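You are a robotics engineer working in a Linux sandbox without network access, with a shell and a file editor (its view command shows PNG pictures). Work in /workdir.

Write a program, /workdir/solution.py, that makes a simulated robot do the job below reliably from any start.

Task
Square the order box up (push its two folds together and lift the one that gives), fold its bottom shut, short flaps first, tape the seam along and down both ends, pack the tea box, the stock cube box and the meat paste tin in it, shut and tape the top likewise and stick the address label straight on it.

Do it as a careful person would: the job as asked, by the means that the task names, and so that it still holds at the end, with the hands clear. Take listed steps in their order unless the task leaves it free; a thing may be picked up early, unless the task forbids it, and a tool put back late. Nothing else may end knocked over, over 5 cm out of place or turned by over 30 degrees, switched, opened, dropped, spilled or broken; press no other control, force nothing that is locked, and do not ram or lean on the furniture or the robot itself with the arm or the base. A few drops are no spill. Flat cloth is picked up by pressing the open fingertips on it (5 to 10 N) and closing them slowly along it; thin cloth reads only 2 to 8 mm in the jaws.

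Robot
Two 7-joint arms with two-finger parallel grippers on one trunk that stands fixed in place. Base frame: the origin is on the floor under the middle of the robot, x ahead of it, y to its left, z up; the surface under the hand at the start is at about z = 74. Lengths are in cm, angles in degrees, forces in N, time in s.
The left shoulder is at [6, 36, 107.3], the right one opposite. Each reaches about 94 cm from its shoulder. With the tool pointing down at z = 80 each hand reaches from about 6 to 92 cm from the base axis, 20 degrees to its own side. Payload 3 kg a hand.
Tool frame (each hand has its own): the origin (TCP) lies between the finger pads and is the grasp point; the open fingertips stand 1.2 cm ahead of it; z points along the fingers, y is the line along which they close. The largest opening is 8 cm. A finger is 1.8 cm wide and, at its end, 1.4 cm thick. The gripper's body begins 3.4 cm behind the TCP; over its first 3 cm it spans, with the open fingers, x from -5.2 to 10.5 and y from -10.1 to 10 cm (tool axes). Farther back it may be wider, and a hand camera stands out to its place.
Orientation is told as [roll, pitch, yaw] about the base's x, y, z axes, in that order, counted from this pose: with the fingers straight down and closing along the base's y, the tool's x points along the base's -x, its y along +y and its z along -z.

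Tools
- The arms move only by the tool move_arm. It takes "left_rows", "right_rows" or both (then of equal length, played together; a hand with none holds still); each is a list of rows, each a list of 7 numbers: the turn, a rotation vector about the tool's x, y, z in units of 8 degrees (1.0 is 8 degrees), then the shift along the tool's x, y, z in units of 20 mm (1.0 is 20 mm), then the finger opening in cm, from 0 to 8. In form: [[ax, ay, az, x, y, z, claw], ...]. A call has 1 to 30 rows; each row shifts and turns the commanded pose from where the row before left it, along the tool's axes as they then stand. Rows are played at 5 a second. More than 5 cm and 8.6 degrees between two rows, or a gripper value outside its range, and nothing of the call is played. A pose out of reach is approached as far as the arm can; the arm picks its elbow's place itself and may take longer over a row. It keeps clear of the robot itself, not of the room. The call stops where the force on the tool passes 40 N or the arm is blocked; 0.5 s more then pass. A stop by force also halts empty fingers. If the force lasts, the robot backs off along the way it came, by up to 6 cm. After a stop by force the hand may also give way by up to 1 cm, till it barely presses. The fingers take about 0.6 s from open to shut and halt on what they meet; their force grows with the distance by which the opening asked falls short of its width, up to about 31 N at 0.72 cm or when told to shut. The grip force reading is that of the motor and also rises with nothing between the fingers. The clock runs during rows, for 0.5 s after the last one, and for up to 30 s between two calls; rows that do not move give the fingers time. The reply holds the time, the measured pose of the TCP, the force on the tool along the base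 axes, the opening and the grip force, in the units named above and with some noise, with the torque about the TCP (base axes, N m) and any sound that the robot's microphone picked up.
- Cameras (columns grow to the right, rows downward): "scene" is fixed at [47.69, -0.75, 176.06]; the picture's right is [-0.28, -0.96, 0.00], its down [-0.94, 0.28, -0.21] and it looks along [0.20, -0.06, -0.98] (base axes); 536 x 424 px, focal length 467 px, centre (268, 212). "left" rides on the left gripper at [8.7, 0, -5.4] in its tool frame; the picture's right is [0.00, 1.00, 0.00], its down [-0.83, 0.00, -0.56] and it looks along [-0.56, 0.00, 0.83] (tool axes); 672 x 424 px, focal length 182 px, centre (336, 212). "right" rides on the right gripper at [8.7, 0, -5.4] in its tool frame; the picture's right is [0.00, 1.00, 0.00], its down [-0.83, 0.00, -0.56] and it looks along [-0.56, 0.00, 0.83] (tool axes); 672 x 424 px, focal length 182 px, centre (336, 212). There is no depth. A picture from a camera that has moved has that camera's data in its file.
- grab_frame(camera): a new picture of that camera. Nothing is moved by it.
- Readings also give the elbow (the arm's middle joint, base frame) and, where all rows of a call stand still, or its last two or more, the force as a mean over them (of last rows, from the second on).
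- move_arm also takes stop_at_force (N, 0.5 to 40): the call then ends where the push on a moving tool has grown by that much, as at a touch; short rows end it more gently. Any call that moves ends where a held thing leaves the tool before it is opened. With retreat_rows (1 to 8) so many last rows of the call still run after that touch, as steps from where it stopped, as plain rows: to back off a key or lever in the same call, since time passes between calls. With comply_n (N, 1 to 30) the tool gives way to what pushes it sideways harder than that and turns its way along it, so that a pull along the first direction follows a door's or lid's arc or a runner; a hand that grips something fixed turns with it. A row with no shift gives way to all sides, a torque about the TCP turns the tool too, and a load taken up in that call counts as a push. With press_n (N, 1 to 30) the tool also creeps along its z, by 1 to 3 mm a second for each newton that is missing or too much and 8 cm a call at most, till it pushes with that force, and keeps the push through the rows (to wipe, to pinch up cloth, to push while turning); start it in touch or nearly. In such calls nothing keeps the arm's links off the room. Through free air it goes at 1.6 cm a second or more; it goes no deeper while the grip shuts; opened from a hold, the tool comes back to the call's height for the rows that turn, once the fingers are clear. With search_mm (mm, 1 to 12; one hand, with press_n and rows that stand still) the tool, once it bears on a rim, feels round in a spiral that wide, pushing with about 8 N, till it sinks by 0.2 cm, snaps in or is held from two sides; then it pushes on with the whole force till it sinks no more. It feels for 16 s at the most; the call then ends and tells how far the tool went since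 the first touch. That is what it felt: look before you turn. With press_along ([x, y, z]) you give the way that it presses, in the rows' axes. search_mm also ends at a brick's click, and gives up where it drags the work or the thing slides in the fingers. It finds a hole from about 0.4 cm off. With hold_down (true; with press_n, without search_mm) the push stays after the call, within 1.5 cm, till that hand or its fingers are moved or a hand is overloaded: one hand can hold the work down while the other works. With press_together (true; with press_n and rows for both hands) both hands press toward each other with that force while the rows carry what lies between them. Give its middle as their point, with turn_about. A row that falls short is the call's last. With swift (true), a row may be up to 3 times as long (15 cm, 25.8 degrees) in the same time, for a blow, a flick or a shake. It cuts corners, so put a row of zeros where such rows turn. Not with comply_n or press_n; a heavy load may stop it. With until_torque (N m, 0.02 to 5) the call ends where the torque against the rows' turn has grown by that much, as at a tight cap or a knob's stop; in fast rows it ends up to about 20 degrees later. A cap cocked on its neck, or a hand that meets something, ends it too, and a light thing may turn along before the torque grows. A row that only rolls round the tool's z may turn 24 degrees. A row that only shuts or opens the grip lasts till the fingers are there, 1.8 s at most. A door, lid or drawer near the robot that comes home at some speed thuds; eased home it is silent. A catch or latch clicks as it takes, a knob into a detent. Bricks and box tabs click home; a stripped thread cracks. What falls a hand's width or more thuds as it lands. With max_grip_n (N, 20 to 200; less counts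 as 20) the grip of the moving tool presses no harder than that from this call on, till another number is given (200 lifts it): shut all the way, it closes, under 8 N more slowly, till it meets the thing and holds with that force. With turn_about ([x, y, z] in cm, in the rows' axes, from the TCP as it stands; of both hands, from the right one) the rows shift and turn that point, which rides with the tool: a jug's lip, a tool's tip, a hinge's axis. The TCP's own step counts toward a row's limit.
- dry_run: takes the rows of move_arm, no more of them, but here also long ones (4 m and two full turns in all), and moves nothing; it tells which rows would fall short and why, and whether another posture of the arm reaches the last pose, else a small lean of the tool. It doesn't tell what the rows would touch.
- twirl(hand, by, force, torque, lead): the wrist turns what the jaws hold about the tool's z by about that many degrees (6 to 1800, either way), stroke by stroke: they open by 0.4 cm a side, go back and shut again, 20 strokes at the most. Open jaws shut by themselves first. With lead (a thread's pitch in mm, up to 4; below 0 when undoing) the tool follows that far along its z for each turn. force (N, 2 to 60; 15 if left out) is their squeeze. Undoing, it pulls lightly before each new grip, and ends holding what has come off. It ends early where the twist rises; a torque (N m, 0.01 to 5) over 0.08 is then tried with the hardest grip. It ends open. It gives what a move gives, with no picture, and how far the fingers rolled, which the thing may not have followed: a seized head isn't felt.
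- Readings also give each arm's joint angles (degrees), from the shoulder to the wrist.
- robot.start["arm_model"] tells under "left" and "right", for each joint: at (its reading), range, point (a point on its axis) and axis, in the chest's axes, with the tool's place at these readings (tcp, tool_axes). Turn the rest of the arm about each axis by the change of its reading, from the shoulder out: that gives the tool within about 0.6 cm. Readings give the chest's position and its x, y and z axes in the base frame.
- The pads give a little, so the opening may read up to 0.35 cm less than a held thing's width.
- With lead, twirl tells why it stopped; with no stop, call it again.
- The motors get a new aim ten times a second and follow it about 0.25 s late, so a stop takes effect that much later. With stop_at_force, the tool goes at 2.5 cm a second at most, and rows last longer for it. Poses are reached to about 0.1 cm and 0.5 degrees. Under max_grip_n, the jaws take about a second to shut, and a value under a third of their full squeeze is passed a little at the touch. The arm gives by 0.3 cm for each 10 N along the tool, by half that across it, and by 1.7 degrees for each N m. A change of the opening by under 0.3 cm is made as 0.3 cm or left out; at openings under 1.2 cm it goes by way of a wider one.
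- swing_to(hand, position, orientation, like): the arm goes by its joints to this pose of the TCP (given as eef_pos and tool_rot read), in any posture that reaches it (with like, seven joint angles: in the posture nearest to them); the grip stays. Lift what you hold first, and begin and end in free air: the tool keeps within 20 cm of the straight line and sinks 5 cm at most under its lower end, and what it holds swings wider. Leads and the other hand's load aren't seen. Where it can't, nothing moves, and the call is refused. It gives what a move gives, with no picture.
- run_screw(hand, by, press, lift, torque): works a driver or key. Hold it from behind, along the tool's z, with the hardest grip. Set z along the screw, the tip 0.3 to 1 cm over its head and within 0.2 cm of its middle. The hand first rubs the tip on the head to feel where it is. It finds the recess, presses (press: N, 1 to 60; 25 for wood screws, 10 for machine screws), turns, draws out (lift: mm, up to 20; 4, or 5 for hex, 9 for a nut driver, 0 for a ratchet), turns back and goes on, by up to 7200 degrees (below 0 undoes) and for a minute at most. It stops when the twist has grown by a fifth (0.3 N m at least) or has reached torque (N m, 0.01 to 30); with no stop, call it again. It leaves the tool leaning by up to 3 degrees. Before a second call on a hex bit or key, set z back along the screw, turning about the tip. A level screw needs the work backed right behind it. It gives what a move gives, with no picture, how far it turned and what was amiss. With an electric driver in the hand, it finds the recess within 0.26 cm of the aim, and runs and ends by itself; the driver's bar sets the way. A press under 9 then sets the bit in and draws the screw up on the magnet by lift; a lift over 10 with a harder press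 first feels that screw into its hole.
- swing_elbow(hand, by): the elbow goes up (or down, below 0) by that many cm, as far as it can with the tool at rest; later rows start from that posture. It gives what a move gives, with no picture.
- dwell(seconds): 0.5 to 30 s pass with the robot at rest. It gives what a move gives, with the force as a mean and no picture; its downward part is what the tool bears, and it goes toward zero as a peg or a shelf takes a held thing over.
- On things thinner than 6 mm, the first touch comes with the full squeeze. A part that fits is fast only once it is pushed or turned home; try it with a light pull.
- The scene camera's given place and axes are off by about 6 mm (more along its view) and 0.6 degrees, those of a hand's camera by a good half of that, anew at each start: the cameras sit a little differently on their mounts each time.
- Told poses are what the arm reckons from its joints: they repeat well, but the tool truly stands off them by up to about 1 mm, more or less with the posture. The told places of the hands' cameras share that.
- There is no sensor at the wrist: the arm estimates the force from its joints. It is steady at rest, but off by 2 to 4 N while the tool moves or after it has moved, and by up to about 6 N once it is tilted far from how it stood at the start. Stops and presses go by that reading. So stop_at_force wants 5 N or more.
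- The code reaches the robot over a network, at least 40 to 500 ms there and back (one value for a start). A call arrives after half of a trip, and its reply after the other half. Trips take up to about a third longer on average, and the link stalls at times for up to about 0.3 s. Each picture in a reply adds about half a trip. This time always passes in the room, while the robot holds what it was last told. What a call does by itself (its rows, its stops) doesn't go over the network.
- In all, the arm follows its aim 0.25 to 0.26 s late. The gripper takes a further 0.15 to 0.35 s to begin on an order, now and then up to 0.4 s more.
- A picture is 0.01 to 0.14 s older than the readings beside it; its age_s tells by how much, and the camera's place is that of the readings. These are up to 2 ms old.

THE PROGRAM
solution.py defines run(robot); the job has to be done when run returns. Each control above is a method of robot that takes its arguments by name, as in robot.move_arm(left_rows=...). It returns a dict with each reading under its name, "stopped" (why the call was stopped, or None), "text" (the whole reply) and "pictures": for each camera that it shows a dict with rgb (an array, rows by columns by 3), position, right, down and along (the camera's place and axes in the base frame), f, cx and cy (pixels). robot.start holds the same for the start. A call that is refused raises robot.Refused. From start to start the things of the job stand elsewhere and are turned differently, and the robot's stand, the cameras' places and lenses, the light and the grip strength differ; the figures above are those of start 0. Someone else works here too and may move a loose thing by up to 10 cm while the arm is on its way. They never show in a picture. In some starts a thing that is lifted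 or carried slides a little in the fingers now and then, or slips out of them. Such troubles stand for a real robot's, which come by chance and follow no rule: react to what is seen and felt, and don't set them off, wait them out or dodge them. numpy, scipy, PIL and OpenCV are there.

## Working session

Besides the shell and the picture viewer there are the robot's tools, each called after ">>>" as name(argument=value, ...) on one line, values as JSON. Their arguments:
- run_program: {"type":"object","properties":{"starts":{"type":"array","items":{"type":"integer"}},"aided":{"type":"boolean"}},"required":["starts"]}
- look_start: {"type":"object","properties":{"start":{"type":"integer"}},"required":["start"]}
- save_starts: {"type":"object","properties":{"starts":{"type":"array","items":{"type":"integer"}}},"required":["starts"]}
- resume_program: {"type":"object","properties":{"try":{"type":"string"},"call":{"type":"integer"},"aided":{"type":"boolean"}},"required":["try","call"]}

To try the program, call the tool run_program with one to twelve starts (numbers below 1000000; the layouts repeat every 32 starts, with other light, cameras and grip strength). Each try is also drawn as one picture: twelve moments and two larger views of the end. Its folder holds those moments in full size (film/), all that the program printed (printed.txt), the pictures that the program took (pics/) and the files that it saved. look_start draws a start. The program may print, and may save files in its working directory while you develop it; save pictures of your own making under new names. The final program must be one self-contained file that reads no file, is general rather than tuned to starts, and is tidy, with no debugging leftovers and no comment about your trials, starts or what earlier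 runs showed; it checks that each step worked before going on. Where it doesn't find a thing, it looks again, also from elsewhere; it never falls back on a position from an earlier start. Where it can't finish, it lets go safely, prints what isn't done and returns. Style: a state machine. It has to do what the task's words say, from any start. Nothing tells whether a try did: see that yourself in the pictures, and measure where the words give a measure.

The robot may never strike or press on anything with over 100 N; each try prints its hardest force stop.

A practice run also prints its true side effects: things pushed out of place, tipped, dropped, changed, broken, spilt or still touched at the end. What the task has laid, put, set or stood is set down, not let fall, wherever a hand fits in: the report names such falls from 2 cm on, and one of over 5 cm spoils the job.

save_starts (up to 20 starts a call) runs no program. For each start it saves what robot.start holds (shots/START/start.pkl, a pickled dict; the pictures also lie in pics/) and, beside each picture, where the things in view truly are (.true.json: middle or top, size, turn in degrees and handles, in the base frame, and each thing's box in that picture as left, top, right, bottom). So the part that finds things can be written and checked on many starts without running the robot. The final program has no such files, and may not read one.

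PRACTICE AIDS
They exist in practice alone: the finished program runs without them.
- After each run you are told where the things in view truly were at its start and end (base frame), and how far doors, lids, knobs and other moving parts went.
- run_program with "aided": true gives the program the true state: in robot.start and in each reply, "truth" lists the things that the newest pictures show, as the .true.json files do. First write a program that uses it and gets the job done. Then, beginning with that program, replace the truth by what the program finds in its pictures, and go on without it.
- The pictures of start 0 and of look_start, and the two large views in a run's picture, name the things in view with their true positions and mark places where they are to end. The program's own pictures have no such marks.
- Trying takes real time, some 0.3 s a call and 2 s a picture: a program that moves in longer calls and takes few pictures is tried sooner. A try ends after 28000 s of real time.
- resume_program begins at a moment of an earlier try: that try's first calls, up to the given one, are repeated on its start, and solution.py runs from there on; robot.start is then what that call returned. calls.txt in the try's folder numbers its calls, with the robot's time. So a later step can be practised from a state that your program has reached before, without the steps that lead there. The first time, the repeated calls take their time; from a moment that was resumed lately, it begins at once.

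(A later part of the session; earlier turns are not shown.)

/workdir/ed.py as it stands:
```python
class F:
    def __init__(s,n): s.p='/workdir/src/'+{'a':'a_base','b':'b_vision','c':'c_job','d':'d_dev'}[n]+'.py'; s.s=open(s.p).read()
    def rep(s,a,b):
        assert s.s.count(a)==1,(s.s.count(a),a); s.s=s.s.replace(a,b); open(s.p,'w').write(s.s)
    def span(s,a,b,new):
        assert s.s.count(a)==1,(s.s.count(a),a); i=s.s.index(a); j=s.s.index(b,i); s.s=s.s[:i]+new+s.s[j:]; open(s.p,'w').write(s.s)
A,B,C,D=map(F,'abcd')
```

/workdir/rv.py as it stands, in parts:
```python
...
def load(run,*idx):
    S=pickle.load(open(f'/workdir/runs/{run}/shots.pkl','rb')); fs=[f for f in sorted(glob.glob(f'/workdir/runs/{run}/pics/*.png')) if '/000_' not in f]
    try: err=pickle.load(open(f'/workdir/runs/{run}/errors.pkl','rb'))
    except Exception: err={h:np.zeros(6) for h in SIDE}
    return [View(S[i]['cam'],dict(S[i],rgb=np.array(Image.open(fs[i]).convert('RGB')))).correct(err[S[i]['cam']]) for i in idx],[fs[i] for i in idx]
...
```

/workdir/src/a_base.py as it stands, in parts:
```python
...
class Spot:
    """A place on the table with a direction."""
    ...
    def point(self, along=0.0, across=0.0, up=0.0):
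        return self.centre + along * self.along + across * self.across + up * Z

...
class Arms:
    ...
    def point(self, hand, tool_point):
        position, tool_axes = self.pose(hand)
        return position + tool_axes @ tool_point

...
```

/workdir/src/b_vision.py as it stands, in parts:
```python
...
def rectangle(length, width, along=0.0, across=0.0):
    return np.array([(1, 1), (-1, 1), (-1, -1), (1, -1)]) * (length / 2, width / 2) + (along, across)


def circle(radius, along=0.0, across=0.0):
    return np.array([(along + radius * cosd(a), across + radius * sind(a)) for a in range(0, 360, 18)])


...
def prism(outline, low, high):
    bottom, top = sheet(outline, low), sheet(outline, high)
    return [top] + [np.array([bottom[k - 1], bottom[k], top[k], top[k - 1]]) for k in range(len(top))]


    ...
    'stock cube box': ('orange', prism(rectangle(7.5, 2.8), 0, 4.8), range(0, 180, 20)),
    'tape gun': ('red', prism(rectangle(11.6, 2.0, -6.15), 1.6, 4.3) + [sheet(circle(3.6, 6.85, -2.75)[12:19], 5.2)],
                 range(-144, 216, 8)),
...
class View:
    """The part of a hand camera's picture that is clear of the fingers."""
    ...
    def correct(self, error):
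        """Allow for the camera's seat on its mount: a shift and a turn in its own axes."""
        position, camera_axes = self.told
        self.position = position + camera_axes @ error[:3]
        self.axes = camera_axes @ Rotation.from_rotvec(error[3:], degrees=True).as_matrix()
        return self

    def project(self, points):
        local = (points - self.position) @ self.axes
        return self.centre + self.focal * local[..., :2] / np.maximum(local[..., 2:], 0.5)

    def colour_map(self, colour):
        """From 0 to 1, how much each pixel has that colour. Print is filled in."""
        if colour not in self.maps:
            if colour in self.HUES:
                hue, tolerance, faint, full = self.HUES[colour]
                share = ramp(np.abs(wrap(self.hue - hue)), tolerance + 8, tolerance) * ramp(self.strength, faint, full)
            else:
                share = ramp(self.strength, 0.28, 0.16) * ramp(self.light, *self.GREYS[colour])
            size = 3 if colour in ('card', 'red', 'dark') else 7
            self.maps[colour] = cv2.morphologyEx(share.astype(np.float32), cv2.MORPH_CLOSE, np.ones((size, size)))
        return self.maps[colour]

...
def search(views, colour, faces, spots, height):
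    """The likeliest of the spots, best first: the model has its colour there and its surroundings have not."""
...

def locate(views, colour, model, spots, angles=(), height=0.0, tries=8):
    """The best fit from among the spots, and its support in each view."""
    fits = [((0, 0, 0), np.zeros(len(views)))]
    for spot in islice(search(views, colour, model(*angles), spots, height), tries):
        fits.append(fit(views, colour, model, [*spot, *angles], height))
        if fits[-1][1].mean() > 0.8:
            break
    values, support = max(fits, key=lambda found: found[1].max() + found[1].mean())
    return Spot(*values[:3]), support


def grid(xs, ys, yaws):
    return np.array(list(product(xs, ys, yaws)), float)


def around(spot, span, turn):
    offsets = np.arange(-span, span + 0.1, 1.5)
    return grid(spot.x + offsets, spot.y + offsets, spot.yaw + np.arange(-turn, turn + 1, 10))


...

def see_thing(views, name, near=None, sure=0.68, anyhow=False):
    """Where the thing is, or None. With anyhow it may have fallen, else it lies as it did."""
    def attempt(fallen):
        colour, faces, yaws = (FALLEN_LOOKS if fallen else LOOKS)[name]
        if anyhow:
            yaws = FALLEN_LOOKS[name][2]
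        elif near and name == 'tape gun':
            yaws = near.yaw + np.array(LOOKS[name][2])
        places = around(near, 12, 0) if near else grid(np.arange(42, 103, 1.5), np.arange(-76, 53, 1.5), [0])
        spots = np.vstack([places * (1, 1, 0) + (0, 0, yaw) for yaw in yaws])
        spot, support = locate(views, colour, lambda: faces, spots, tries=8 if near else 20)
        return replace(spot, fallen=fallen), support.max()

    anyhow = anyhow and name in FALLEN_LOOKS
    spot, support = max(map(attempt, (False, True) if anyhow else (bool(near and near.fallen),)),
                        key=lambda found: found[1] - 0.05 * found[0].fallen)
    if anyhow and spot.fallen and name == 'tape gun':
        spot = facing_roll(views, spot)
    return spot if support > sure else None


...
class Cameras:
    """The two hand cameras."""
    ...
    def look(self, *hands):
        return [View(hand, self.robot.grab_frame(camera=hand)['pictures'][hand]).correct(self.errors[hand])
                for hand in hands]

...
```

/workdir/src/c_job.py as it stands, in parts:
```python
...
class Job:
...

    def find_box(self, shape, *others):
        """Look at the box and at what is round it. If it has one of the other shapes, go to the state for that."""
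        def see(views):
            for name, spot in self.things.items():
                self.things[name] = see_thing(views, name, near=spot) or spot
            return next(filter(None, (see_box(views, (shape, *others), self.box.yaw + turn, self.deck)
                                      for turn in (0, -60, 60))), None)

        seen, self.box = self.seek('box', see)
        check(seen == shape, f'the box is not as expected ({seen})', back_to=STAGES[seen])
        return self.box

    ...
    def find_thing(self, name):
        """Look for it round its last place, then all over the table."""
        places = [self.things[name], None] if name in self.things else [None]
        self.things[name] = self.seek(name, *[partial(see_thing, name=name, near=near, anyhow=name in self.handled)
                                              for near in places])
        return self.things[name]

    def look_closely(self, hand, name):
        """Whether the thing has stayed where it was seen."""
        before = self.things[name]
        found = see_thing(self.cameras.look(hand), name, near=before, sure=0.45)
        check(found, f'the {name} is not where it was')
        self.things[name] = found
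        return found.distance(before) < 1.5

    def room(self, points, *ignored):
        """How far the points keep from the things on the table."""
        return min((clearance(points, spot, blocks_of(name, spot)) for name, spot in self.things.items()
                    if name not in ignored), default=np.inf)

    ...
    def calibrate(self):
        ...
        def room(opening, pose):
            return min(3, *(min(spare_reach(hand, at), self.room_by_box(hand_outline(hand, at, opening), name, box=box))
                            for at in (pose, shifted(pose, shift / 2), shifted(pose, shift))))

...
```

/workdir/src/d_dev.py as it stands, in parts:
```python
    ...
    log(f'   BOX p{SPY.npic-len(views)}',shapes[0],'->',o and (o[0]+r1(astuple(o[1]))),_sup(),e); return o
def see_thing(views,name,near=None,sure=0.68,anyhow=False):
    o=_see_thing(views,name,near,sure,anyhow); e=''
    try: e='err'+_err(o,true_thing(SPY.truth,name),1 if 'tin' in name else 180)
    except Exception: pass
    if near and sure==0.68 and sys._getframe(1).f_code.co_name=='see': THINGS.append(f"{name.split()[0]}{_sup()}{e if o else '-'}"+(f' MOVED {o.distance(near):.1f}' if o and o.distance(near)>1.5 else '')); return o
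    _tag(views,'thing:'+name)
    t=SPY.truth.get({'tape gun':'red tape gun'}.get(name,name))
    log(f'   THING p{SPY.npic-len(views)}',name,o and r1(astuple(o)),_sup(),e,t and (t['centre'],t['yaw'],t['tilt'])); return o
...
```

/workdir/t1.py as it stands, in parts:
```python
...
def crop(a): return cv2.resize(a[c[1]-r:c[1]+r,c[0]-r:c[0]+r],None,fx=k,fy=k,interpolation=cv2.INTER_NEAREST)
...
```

View /workdir/runs/109_start204/film.png

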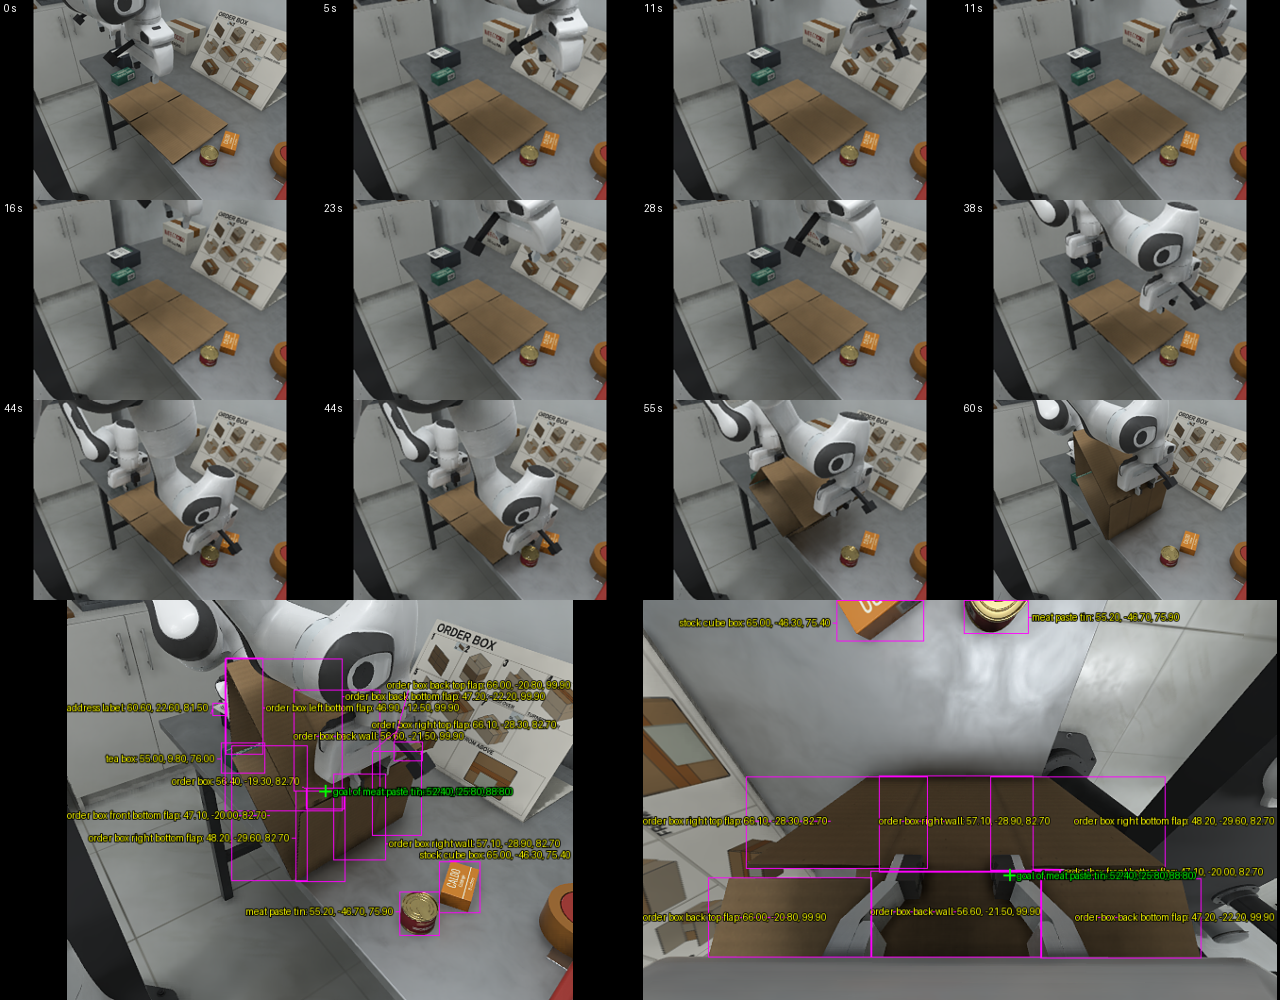

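```bash
cd /workdir; cat kin.py | head -60; python - <<'E'
import glob,re
# left joints at the end of the over-bend over all logged runs
rows=[]
for f in sorted(glob.glob('runs/*/log.txt')):
    if int(f.split('/')[1][:3])<83: continue
    for l in open(f):
        m=re.match(r'\d+ t\d+ l\[([^\]]*)\] F\[([^\]]*)\] w4.0\d\[([^\]]*)\] q\[([^\]]*)\] r\[([^\]]*)\] F\[([^\]]*)\]',l)
        if m:
            rot=[float(x) for x in m[3].split(',')]
            if -46<rot[1]<-40: rows.append((f.split('/')[1],m[1],m[2],m[3],m[4],m[6]))
print(len(rows))
for r in sorted(rows,key=lambda r:int(r[4].split(',')[5])): print(*r)
E
```

```text
import pickle,numpy as np
from scipy.spatial.transform import Rotation as Rot
from scipy.optimize import least_squares
exec(open('/workdir/lib1.py').read())
S=pickle.load(open('/workdir/shots/2/start.pkl','rb'))
class Arm:
    def __init__(s,h):
        m=S['arm_model'][h]; s.at=np.array(m['at']); s.lo,s.hi=np.array(m['range']).T; s.pt=np.array(m['point'])+[0,0,107.3]; s.ax=np.array(m['axis']); s.ax/=np.linalg.norm(s.ax,axis=1)[:,None]
        s.tcp=np.array(m['tcp'])+[0,0,107.3]; s.R=R0.copy(); s.h=h
    def fk(s,q,jac=False):
        R=np.eye(3); t=np.zeros(3); P=[]; A=[]
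        for i in range(7):
            P.append(R@s.pt[i]+t); A.append(R@s.ax[i])
            Q=Rot.from_rotvec(s.ax[i]*np.radians(q[i]-s.at[i])).as_matrix()
            t=t+R@(s.pt[i]-Q@s.pt[i]); R=R@Q
        p=R@s.tcp+t; P=np.array(P); A=np.array(A)
        if jac: return p,R@s.R,np.vstack([np.cross(A,p-P).T,20*A.T]),P
        return p,R@s.R
    def ik(s,pose,q,n=60,null=.15):
        q=np.array(q,float); mid=(s.lo+s.hi)/2; half=(s.hi-s.lo)/2
        for i in range(n):
            p,R,J,P=s.fk(q,True); e=np.r_[pose[0]-p,20*Rot.from_matrix(pose[1]@R.T).as_rotvec()]
            Ji=J.T@np.linalg.inv(J@J.T+.5*np.eye(6)); x=(q-mid)/half
            d=Ji@e+(np.eye(7)-Ji@J)@(-null*x**5)*(i<n-8)
            d*=min(1,.25/np.abs(d).max()); q=np.clip(q+np.degrees(d),s.lo,s.hi)
        return q,np.linalg.norm(e)
    def margin(s,q): return np.minimum(q-s.lo,s.hi-q).min()
ARM={h:Arm(h) for h in HANDS}
def track(h,poses,q):
    out=[]
    for P in poses:
        q,e=ARM[h].ik(P,q,30); out.append((q.round().astype(int).tolist(),round(e,1)))
    return out
if __name__=='__main__':
    print(ARM['right'].fk([-20, 59, 13, 24, 11, 123, 5])[0])
    for Mx,My,yaw in ((67,-6,0),(67,-6,-15),(62,-6,0),(67,-14,-10),(72,-10,-20)):
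        M=np.array([Mx,My,74.]); e=head(yaw); l=np.cross(Z,e); print(Mx,My,yaw)
        G=lambda x,z,t: at(M+x*e+z*Z,rot(l,-t)@frame(l,x=Z),[-19.2,-3.3,0])
        path=[G(15,22,0),G(13.6,12.5,0),G(12,20,0),G(0,20,0),G(-12,20,0),G(-13.6,18,30),G(-13.6,15,60),G(-13.6,12,70),G(-13.6,12,35)]
        for r in track('right',path,[-12,44,9,94,83,89,42])[1::2]: print('   ',r)
53
091_start67 56.9,-3.0,17.8 -2,10,7 -0.1,-44.0,-75.4 -22,40,60,127,16,0,-70 2,-1,2
100_start131 57.0,-3.1,17.8 -3,6,2 0.2,-44.1,-75.7 -24,42,60,128,4,0,-61 0,-1,2
106_start163 57.0,-3.0,17.9 -5,11,9 0.0,-44.2,-75.7 -23,40,61,127,18,1,-72 -2,-1,6
100_start132 59.2,-4.4,17.9 -5,10,8 0.3,-44.2,-77.6 -20,44,58,122,6,4,-64 0,-4,4
091_start68 59.2,-4.4,17.7 -1,8,3 0.1,-43.7,-77.6 -18,42,56,121,13,5,-69 0,-2,3
091_start76 55.8,-9.9,17.8 -3,9,6 0.2,-44.3,-85.7 -16,47,58,119,-3,7,-60 1,-3,4
108_start204 55.6,-10.1,17.7 -2,6,5 0.1,-44.2,-85.6 -15,46,58,119,0,7,-62 -1,-4,2
103_start140 55.7,-9.9,17.8 1,5,6 -0.1,-44.4,-85.7 -16,47,58,119,-3,8,-60 -1,-2,4
103_start151 59.2,-9.6,17.8 -1,7,5 0.2,-44.0,-84.6 -14,48,56,113,0,10,-62 0,-4,5
097_start101 59.3,4.3,17.8 -3,10,4 0.2,-43.9,-81.8 -37,43,65,128,10,11,-78 0,-3,1
106_start152 59.9,8.0,17.8 -3,7,5 -0.1,-43.7,-78.7 -35,34,61,128,38,15,-98 -1,-4,6
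097_start120 60.0,7.6,17.7 0,4,7 0.1,-43.9,-78.8 -30,31,57,127,47,17,-104 -2,-3,1
100_start133 60.5,4.6,17.7 -3,5,3 0.1,-44.1,-83.9 -29,36,58,123,32,18,-96 -1,-3,5
091_start81 61.4,-11.4,17.8 0,5,5 -0.1,-44.2,-89.9 -10,52,54,104,1,19,-68 -2,-2,1
097_start118 64.7,1.6,17.5 -2,0,2 0.0,-43.9,-83.8 -26,46,57,114,11,19,-79 1,-2,1
097_start123 65.1,0.6,17.9 -1,9,8 0.2,-44.3,-84.4 -25,48,57,112,8,19,-77 1,-2,3
100_start138 60.0,1.8,17.8 0,6,4 0.0,-43.7,-90.9 -34,47,63,121,4,20,-79 3,-2,1
103_start150 64.8,2.1,17.9 0,10,9 0.0,-44.1,-83.6 -23,42,54,113,22,20,-86 -1,-3,3
106_start157 55.6,0.6,17.7 -1,10,9 -0.2,-44.1,-90.8 -26,33,59,126,38,20,-101 0,0,5
106_start159 56.1,12.3,17.7 -2,4,4 0.0,-43.9,-85.0 -50,33,70,136,33,20,-103 1,-1,3
091_start89 60.8,-3.1,17.7 -2,5,4 0.1,-43.9,-92.0 -25,50,61,114,1,21,-75 -1,-1,4
106_start153 60.8,-3.1,17.7 1,6,4 0.1,-44.1,-91.1 -19,42,54,114,21,21,-88 1,-2,5
106_start162 66.3,6.2,17.8 -2,7,6 -0.2,-44.3,-82.4 -34,49,60,114,4,21,-77 0,-1,0
097_start106 60.4,1.9,17.7 0,5,3 0.1,-43.7,-91.3 -30,44,61,120,13,22,-86 0,-3,4
097_start98 66.4,6.5,17.8 2,7,4 0.0,-44.2,-82.3 -29,43,55,114,20,22,-88 -2,-3,3
100_start130 66.4,6.4,17.8 1,10,5 0.4,-44.0,-82.6 -27,41,53,114,24,22,-90 2,-2,2
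103_start146 67.3,0.2,18.0 -2,10,6 0.2,-44.0,-85.3 -21,48,54,106,10,23,-79 3,0,5
091_start85 64.4,6.9,17.6 -3,7,4 0.0,-43.7,-86.5 -31,41,56,117,20,24,-91 0,1,4
097_start104 64.5,-8.0,17.9 -2,11,8 0.0,-44.3,-90.5 -16,56,58,101,-8,24,-66 1,-2,2
103_start145 62.2,-11.4,17.8 1,10,7 0.3,-44.2,-93.8 -13,57,58,100,-9,24,-65 0,-1,3
103_start148 67.3,-8.8,17.8 -1,8,6 0.0,-44.2,-88.4 -12,58,55,94,-7,25,-65 0,-2,2
103_start149 64.7,6.6,17.6 -1,4,5 0.0,-43.8,-86.8 -31,42,56,116,19,25,-90 -1,-1,3
097_start116 67.5,-8.9,17.9 -1,8,5 -0.1,-44.2,-88.4 -11,56,53,94,-2,26,-68 1,0,1
097_start122 60.6,7.1,17.9 0,9,8 -0.4,-44.0,-91.0 -31,34,55,122,32,28,-102 1,-4,4
097_start105 69.0,8.5,17.9 0,8,5 0.1,-43.8,-87.7 -34,51,59,107,2,30,-81 1,-1,3
097_start107 64.6,0.9,17.9 0,7,6 -0.1,-44.3,-95.0 -30,54,62,108,-4,30,-77 0,-3,5
100_start139 64.7,0.9,18.0 0,7,10 0.1,-43.8,-95.3 -27,50,59,108,3,30,-82 2,-4,4
106_start176 69.6,-9.6,18.1 2,6,8 0.1,-44.2,-91.3 -10,62,56,85,-10,32,-66 -2,-3,5
091_start70 63.4,11.6,17.7 0,6,7 0.0,-43.8,-90.6 -30,33,49,118,34,34,-106 -1,0,4
091_start71 71.5,-6.6,17.8 0,9,6 -0.1,-44.1,-90.5 -11,61,54,84,-5,34,-71 0,-3,-1
100_start135 71.4,-6.7,17.8 -1,4,7 0.2,-43.9,-90.8 -10,59,51,85,0,34,-73 0,-2,2
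103_start141 64.1,12.1,17.9 0,12,7 0.3,-44.3,-92.4 -36,38,55,117,25,34,-102 2,-3,4
103_start142 62.8,15.4,17.7 1,7,5 0.0,-44.0,-92.6 -46,41,61,121,16,34,-99 2,-2,1
103_start144 69.6,-9.7,18.0 -1,9,6 0.2,-44.0,-92.4 -11,64,58,84,-14,34,-65 -1,-2,2
100_start129 71.6,5.9,17.6 1,4,4 0.2,-44.0,-90.4 -25,53,53,97,6,35,-85 -3,-2,3
100_start128 67.1,0.1,17.7 -1,5,3 0.3,-44.1,-97.5 -17,47,49,100,16,36,-92 -1,-2,1
103_start143 70.5,6.9,17.7 2,5,6 0.0,-44.2,-91.7 -26,50,53,100,10,36,-89 -1,-2,0
091_start64 67.3,0.2,17.8 0,7,6 0.1,-44.4,-97.9 -20,51,53,99,10,37,-88 -1,-7,4
091_start92 64.8,-0.6,17.9 2,11,6 -0.1,-43.8,-101.6 -24,52,58,102,3,37,-86 2,-3,4
106_start175 70.6,7.1,17.9 -2,9,7 0.1,-43.9,-91.4 -21,45,46,99,20,38,-95 -1,-3,4
106_start156 64.8,-0.5,17.8 -1,7,6 0.0,-43.9,-102.4 -16,45,48,102,18,39,-96 -2,-1,2
106_start158 63.1,1.4,17.7 -1,6,3 0.1,-43.8,-104.2 -19,42,49,106,21,40,-100 -3,-2,5
091_start78 63.4,15.4,17.8 3,8,5 -0.1,-44.1,-91.8 -11,24,23,117,51,46,-120 0,-2,1
```

View /workdir/runs/107_start202/film.png

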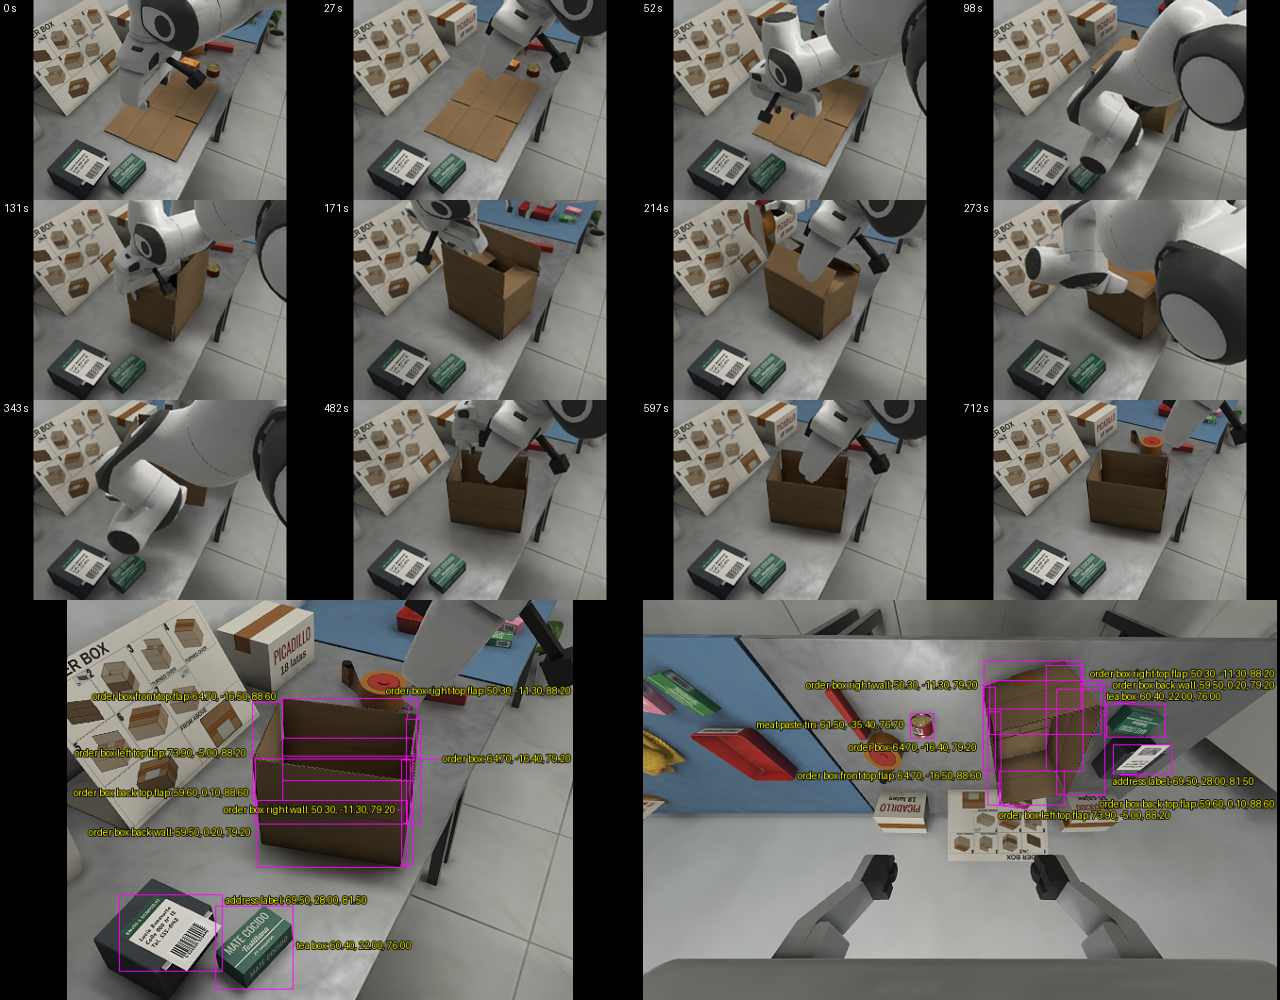

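```bash
cd /workdir; cat runs/107_start202/printed.txt | head -5; wc -l runs/107_start202/calls.txt; ls runs/107_start202/pics/*.png | tail -130 | head -30 | xargs -n1 basename | tr '\n' ' '; cat rv.py; cat far.py; cat runs/107_start202/pics/005_left.json
```

```text
pack: stopped in row 8 (right hand): the held thing left the tool; the commanded pose is now the measured one
pack: the meat paste tin is not to be seen
pack: the meat paste tin is not to be seen
pack: the meat paste tin is not to be seen
pack: the meat paste tin is not to be seen
506 runs/107_start202/calls.txt
315_left.png 316_right.png 321_left.png 322_right.png 325_right.png 327_right.png 329_left.png 330_right.png 332_left.png 333_right.png 335_left.png 336_right.png 338_left.png 339_right.png 341_left.png 342_right.png 344_left.png 345_right.png 350_left.png 351_right.png 354_right.png 356_right.png 359_left.png 360_right.png 362_left.png 363_right.png 365_left.png 366_right.png 368_left.png 369_right.png import pickle,glob
from PIL import Image
for f in ('a_base','b_vision','c_job'): exec(open(f'/workdir/src/{f}.py').read())
def load(run,*idx):
    S=pickle.load(open(f'/workdir/runs/{run}/shots.pkl','rb')); fs=[f for f in sorted(glob.glob(f'/workdir/runs/{run}/pics/*.png')) if '/000_' not in f]
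    try: err=pickle.load(open(f'/workdir/runs/{run}/errors.pkl','rb'))
    except Exception: err={h:np.zeros(6) for h in SIDE}
    return [View(S[i]['cam'],dict(S[i],rgb=np.array(Image.open(fs[i]).convert('RGB')))).correct(err[S[i]['cam']]) for i in idx],[fs[i] for i in idx]
def show(fs,out='/workdir/v/a.png'):
    o=Image.new('RGB',(672*min(2,len(fs)),424*((len(fs)+1)//2)))
    for k,f in enumerate(fs): o.paste(Image.open(f),(672*(k%2),424*(k//2)))
    o.save(out)
from rv import *
def unplain(x):
    if isinstance(x,tuple) and len(x) in(4,5) and isinstance(x[0],str) and x[0]=='Spot': return Spot(*x[1:])
    if isinstance(x,dict): return {k:unplain(v) for k,v in x.items()}
    return x
def job_at(run,call):
    B=unplain(pickle.load(open(f'runs/{run}/state_{call}.pkl','rb')))
    j=Job.__new__(Job); j.__dict__.update(B['job']); j.bumps=Counter(j.bumps); return j
if __name__=='__main__':
    j=job_at('097_start116',156); print(j.things,j.box,j.table_edge)
    name='tape gun'; spot=j.things[name]; shift=j.choose_drag(name,j.can_take_gun); print(shift)
    length, width, height, *middle = blocks_of(name, spot)[0]
    top = spot.point(*middle, height) + unit(shift) * 1.2
    hand='right'; ahead=bearing(top-SHOULDER[hand])
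    def room(pose,o): return (min(spare_reach(hand,at) for at in (pose,shifted(pose,shift))), [round(j.room_by_box(hand_outline(hand, at, o), name),1) for at in (pose, shifted(pose, shift / 2), shifted(pose, shift))])
    for lean in (25,32):
      for d in range(0,91,15):
        for cam in (1,-1):
            a=ahead+d
            R=rot(heading(a+90),-lean)@pointing_down(a+cam*90)
            far=np.sign(R[:,1]@heading(a))
            p=placing((0,far*3.5,1.2),top,R)
            r=room(p,7); print(lean,d,cam,round(r[0],1),r[1])
{"position": [53.63, 30.14, 108.49], "right": [-0.4242, 0.9056, 0.0025], "down": [0.7003, 0.3262, 0.6351], "along": [0.5743, 0.2712, -0.7725], "f": 182.1, "cx": 336.0, "cy": 212.0, "age_s": 0.038}
```

```bash
cd /workdir; cat > rf.py <<'E'
# views from a final-build run (pics + json)
from rv import *
import json
def raw(run):
    return [f for f in sorted(glob.glob(f'/workdir/runs/{run}/pics/*.png')) if '/000_' not in f]
def view(f):
    d=json.load(open(f[:-4]+'.json')); return View(f[:-4].split('_')[-1],dict(d,rgb=np.array(Image.open(f).convert('RGB'))))
def errors(run):
    p=f'/workdir/runs/{run}/errors.pkl'
    try: return pickle.load(open(p,'rb'))
    except Exception: pass
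    c=Cameras(None); c.calibrate([view(f) for f in raw(run)[:12]]); pickle.dump(c.errors,open(p,'wb')); return c.errors
def views(run,*nums):
    e=errors(run); fs=[f for n in nums for f in raw(run) if f.split('/')[-1].startswith('%03d_'%n)]
    return [(lambda v:v.correct(e[v.hand]))(view(f)) for f in fs],fs
def zoom(vs,fs,point,faces=None,size=40,out='/workdir/v/a.png',maps=()):
    tiles=[]
    for v,f in zip(vs,fs):
        c=v.project(np.array(point,float)); x,y=int(c[0])-size,int(c[1])-size; k=160//size
        im=np.array(Image.open(f).convert('RGB').crop((x,y,x+2*size,y+2*size)).resize((320,320),Image.BICUBIC)); col=[im]
        if faces:
            for face in faces: cv2.polylines(im,[np.round((v.project(face)-(x,y)+.5)*160/size*8).astype(np.int32)],True,(0,255,255),1,cv2.LINE_AA,3)
        for m in maps: col.append(np.array(Image.fromarray((v.colour_map(m)*255).astype(np.uint8)).convert('RGB').crop((x,y,x+2*size,y+2*size)).resize((320,320))))
        tiles.append(np.vstack(col))
    Image.fromarray(np.hstack(tiles)).save(out)
E
sed -n 300,352p runs/107_start202/calls.txt | tr '\n' ';'; python - <<'E'
from rf import *
vs,fs=views('107_start202',329,330,333,336)
zoom(vs,fs,(61.5,-35.4,76.7),size=25,maps=('red','gold'))
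E
```

```text
300 496.3 s move_arm;301 496.4 s grab_frame;302 496.6 s grab_frame;303 499.1 s move_arm;304 499.2 s grab_frame;305 499.4 s grab_frame;306 501.3 s move_arm;307 503.1 s move_arm;308 503.9 s move_arm;309 505.6 s move_arm;310 505.7 s grab_frame;311 505.9 s grab_frame;312 510.8 s move_arm;313 510.9 s grab_frame;314 512.0 s move_arm;315 512.1 s grab_frame;316 516.6 s move_arm;317 522.0 s swing_to;318 522.0 s grab_frame;319 522.2 s grab_frame;320 524.0 s move_arm;321 524.1 s grab_frame;322 524.2 s grab_frame;323 525.9 s move_arm;324 526.0 s grab_frame;325 526.2 s grab_frame;326 527.3 s move_arm;327 527.4 s grab_frame;328 527.6 s grab_frame;329 529.9 s move_arm;330 530.0 s grab_frame;331 530.1 s grab_frame;332 532.7 s move_arm;333 532.8 s grab_frame;334 532.9 s grab_frame;335 534.9 s move_arm;336 535.9 s move_arm;337 536.7 s move_arm;338 537.7 s move_arm;339 537.8 s grab_frame;340 537.9 s grab_frame;341 543.0 s move_arm;342 543.1 s grab_frame;343 545.2 s move_arm;344 545.3 s grab_frame;345 548.8 s move_arm;346 548.9 s grab_frame;347 549.1 s grab_frame;348 551.4 s move_arm;349 551.5 s grab_frame;350 551.6 s grab_frame;351 554.1 s move_arm;352 554.2 s grab_frame;
```

View /workdir/v/a.png

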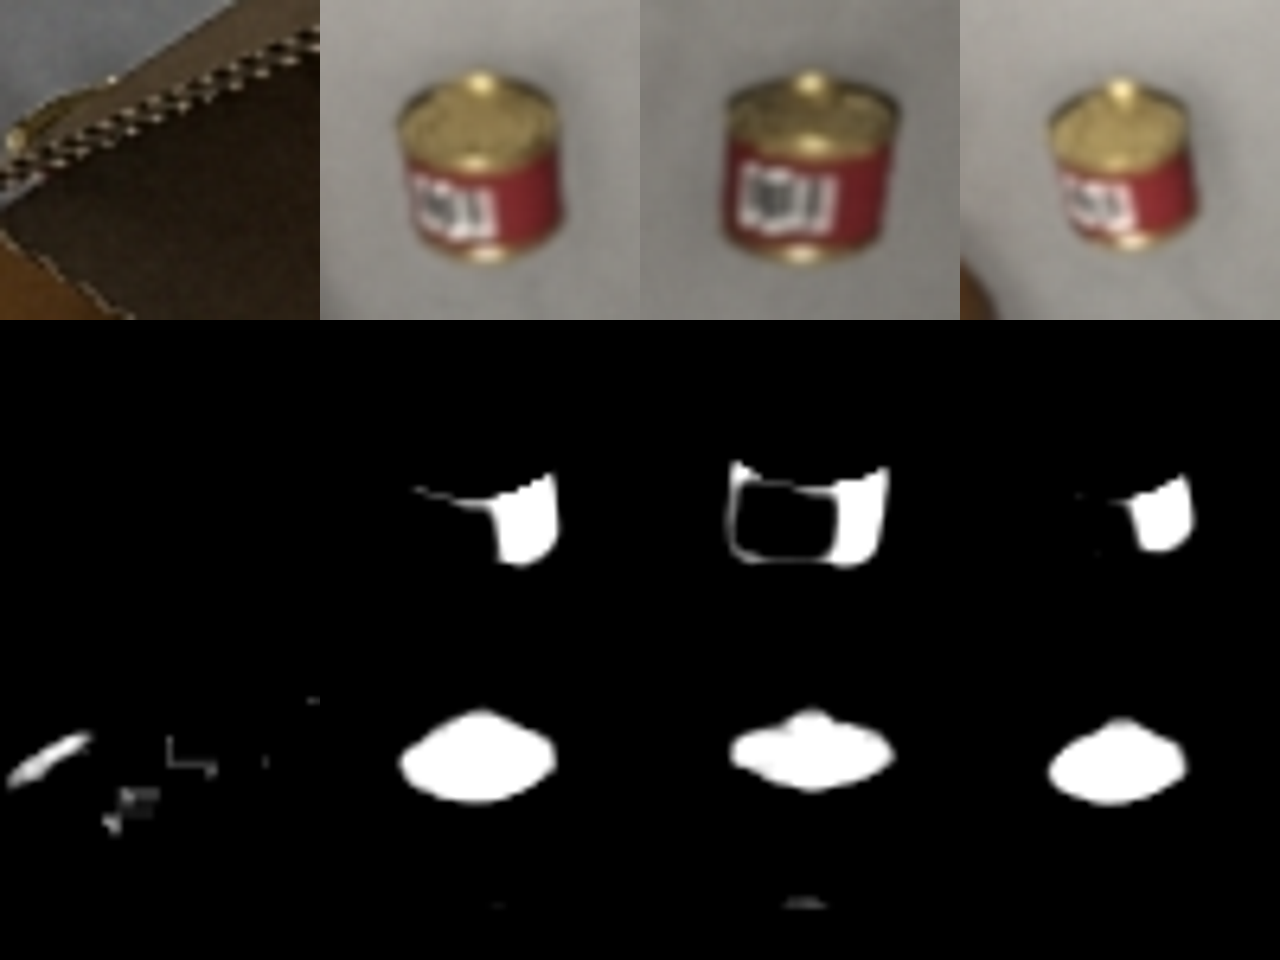

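```bash
cd /workdir; python - <<'E'
from ed import *
B.rep('''        if colour not in self.maps:
            if colour in self.HUES:
''','''        if colour not in self.maps:
            if ' and ' in colour:
                share = np.maximum(*map(self.colour_map, colour.split(' and ')))
            elif colour in self.HUES:
''')
B.rep('''    'tape gun': ('red', prism(rectangle(11.6''','''    'meat paste tin': ('red and gold', [face[:, (0, 2, 1)] + 2.7 * Z for face in prism(circle(2.7), -1.9, 1.9)],
                       range(0, 180, 30)),
    'tape gun': ('red', prism(rectangle(11.6''')
B.rep('''    return [top] + [np.array([bottom''','''    return [top] + [np.array([bottom''')
E
python - <<'E'
from rf import *
import time
name='meat paste tin'; colour,faces,yaws=FALLEN_LOOKS[name]
fs=raw('107_start202'); nums=[int(f.split('/')[-1][:3]) for f in fs]
i0=nums.index(329)
near=Spot(60,-34,0)
for k in range(0,14,2):
    vs,ff=views('107_start202',*nums[i0+k:i0+k+2]); t=time.time()
    out=[]
    for fallen in(False,True):
        c,fa,_=(FALLEN_LOOKS if fallen else LOOKS)[name]
        spots=np.vstack([around(near,12,0)*(1,1,0)+(0,0,y) for y in yaws])
        s,sup=locate(vs,c,lambda:fa,spots); out.append((np.round([s.x,s.y,s.yaw],1).tolist(),sup.round(2).tolist()))
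    print(nums[i0+k],[v.hand for v in vs],out,round(time.time()-t,1))
vs,ff=views('107_start202',330,333,336)
s=see_thing(vs[:1],name,near,anyhow=True,sure=.3); print(s)
zoom(vs,ff,(61.5,-35.4,76.7),[f@rot(Z,s.yaw).T+s.centre for f in faces],size=25,maps=(colour,))
E
```

```text
329 ['left', 'right'] [([60.5, -35.2, 30.8], [0.1, 0.45]), ([72.8, -49.6, -5.7], [0.37, 0.82])] 0.6
332 ['left', 'right'] [([58.0, -35.6, 0.0], [0.0, 0.35]), ([61.7, -35.4, 89.7], [0.0, 0.83])] 0.5
335 ['left', 'right'] [([58.1, -35.5, -0.0], [0.3, 0.45]), ([72.7, -50.5, 170.0], [0.52, 0.84])] 0.7
338 ['left', 'right'] [([58.2, -35.4, 29.7], [0.05, 0.45]), ([72.6, -50.3, 140.0], [0.41, 0.8])] 0.6
341 ['left', 'right'] [([61.1, -35.7, 60.0], [0.0, 0.35]), ([61.8, -35.4, 90.0], [0.0, 0.89])] 0.5
344 ['left', 'right'] [([58.2, -35.6, -0.0], [0.3, 0.45]), ([72.7, -50.7, 170.0], [0.55, 0.84])] 0.7
350 ['left', 'right'] [([60.4, -35.2, 29.9], [0.05, 0.45]), ([72.8, -49.7, -6.3], [0.34, 0.8])] 0.6
Spot(x=np.float64(72.83696089641343), y=np.float64(-49.83971252238901), yaw=np.float64(136.44585717450346), fallen=True)
```

View /workdir/v/a.png

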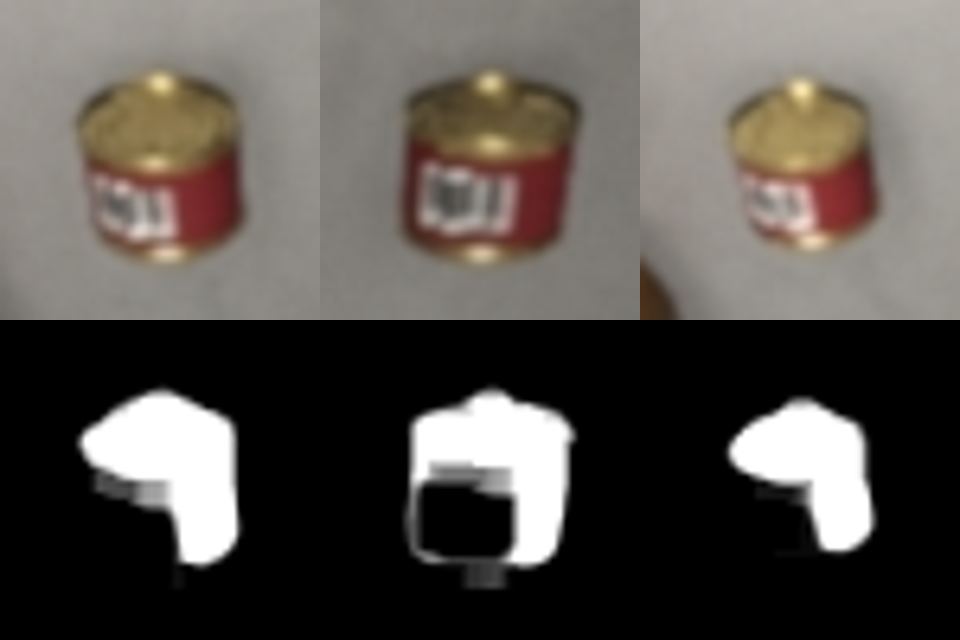

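```bash
cd /workdir; python - <<'E'
from ed import *
B.span('def locate(views','def grid(xs','''def locate(views, colour, model, spots, angles=(), height=0.0, tries=8, taken=lambda spot: False):
    """The best fit from among the spots that are not taken, and its support in each view."""
    fits = [(Spot(0, 0, 0), np.zeros(len(views)))]
    for guess in islice(search(views, colour, model(*angles), spots, height), tries):
        values, support = fit(views, colour, model, [*guess, *angles], height)
        if not taken(Spot(*values[:3])):
            fits.append((Spot(*values[:3]), support))
            if support.mean() > 0.8:
                break
    return max(fits, key=lambda found: found[1].max() + found[1].mean())


''')
B.rep('def see_thing(views, name, near=None, sure=0.68, anyhow=False):','def see_thing(views, name, taken, near=None, sure=0.68, anyhow=False):')
B.rep('tries=8 if near else 20)','tries=8 if near else 20, taken=taken)')
C.rep('''    def find_box(self, shape, *others):''','''    def recognise(self, name, views, **how):
        """Look for it anywhere but in the middle of another thing."""
        return see_thing(views, name, lambda spot: self.room(spot.point(up=1), name) < -2, **how)

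    def find_box(self, shape, *others):''')
C.rep('see_thing(views, name, near=spot) or spot','self.recognise(name, views, near=spot) or spot')
C.rep('''*[partial(see_thing, name=name, near=near, anyhow=name in self.handled)''','''*[partial(self.recognise, name, near=near, anyhow=name in self.handled)''')
C.rep('see_thing(self.cameras.look(hand), name, near=before, sure=0.45)','self.recognise(name, self.cameras.look(hand), near=before, sure=0.45)')
D.rep('''def see_thing(views,name,near=None,sure=0.68,anyhow=False):
    o=_see_thing(views,name,near,sure,anyhow); e=\'\'''','''def see_thing(views,name,taken,near=None,sure=0.68,anyhow=False):
    o=_see_thing(views,name,taken,near,sure,anyhow); e=\'\'''')
D.rep("sys._getframe(1).f_code.co_name=='see'","sys._getframe(2).f_code.co_name=='see'")
E
python - <<'E'
from rf import *
import time
name='meat paste tin'; colour,faces,yaws=FALLEN_LOOKS[name]
fs=raw('107_start202'); nums=[int(f.split('/')[-1][:3]) for f in fs]
i0=nums.index(329)
near=Spot(60,-34,0)
vs,ff=views('107_start202',332,333)
j=Job.__new__(Job); j.things={'tape gun':see_thing(vs,'tape gun',lambda s:False)}; print(j.things)
for k in range(0,14,2):
    vs,ff=views('107_start202',*nums[i0+k:i0+k+2]); t=time.time()
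    out=[]
    for nr in (near,None):
        _l=locate
        c,fa,_=FALLEN_LOOKS[name]
        places = around(nr, 12, 0) if nr else grid(np.arange(42, 103, 1.5), np.arange(-76, 53, 1.5), [0])
        spots=np.vstack([places*(1,1,0)+(0,0,y) for y in yaws])
        s,sup=locate(vs,c,lambda:fa,spots,tries=8 if nr else 20,taken=lambda spot: j.room(spot.point(up=1), name) < -2); out.append((np.round([s.x,s.y,s.yaw],1).tolist(),sup.round(2).tolist()))
    print(nums[i0+k],[v.hand for v in vs],out,round(time.time()-t,1))
E
```

```text
{'tape gun': Spot(x=np.float64(64.1960862329735), y=np.float64(-52.42302461692287), yaw=np.float64(9.829491402769694), fallen=False)}
329 ['left', 'right'] [([61.6, -35.6, 21.0], [0.25, 0.77]), ([61.6, -35.6, 21.0], [0.25, 0.77])] 2.4
332 ['left', 'right'] [([61.7, -35.4, 89.7], [0.0, 0.83]), ([61.7, -35.4, 89.7], [0.0, 0.83])] 2.2
335 ['left', 'right'] [([61.7, -35.8, 20.0], [0.56, 0.77]), ([61.7, -35.8, 20.0], [0.56, 0.77])] 2.5
338 ['left', 'right'] [([61.7, -35.6, 22.3], [0.2, 0.75]), ([61.7, -35.6, 22.3], [0.2, 0.75])] 2.5
341 ['left', 'right'] [([61.8, -35.4, 90.0], [0.0, 0.89]), ([61.8, -35.4, 90.0], [0.0, 0.89])] 2.5
344 ['left', 'right'] [([61.5, -35.3, 1.3], [0.62, 0.72]), ([61.5, -35.3, 1.3], [0.62, 0.72])] 2.6
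350 ['left', 'right'] [([61.6, -35.5, 19.7], [0.23, 0.71]), ([58.7, -55.2, 100.0], [0.67, 0.4])] 2.5
```

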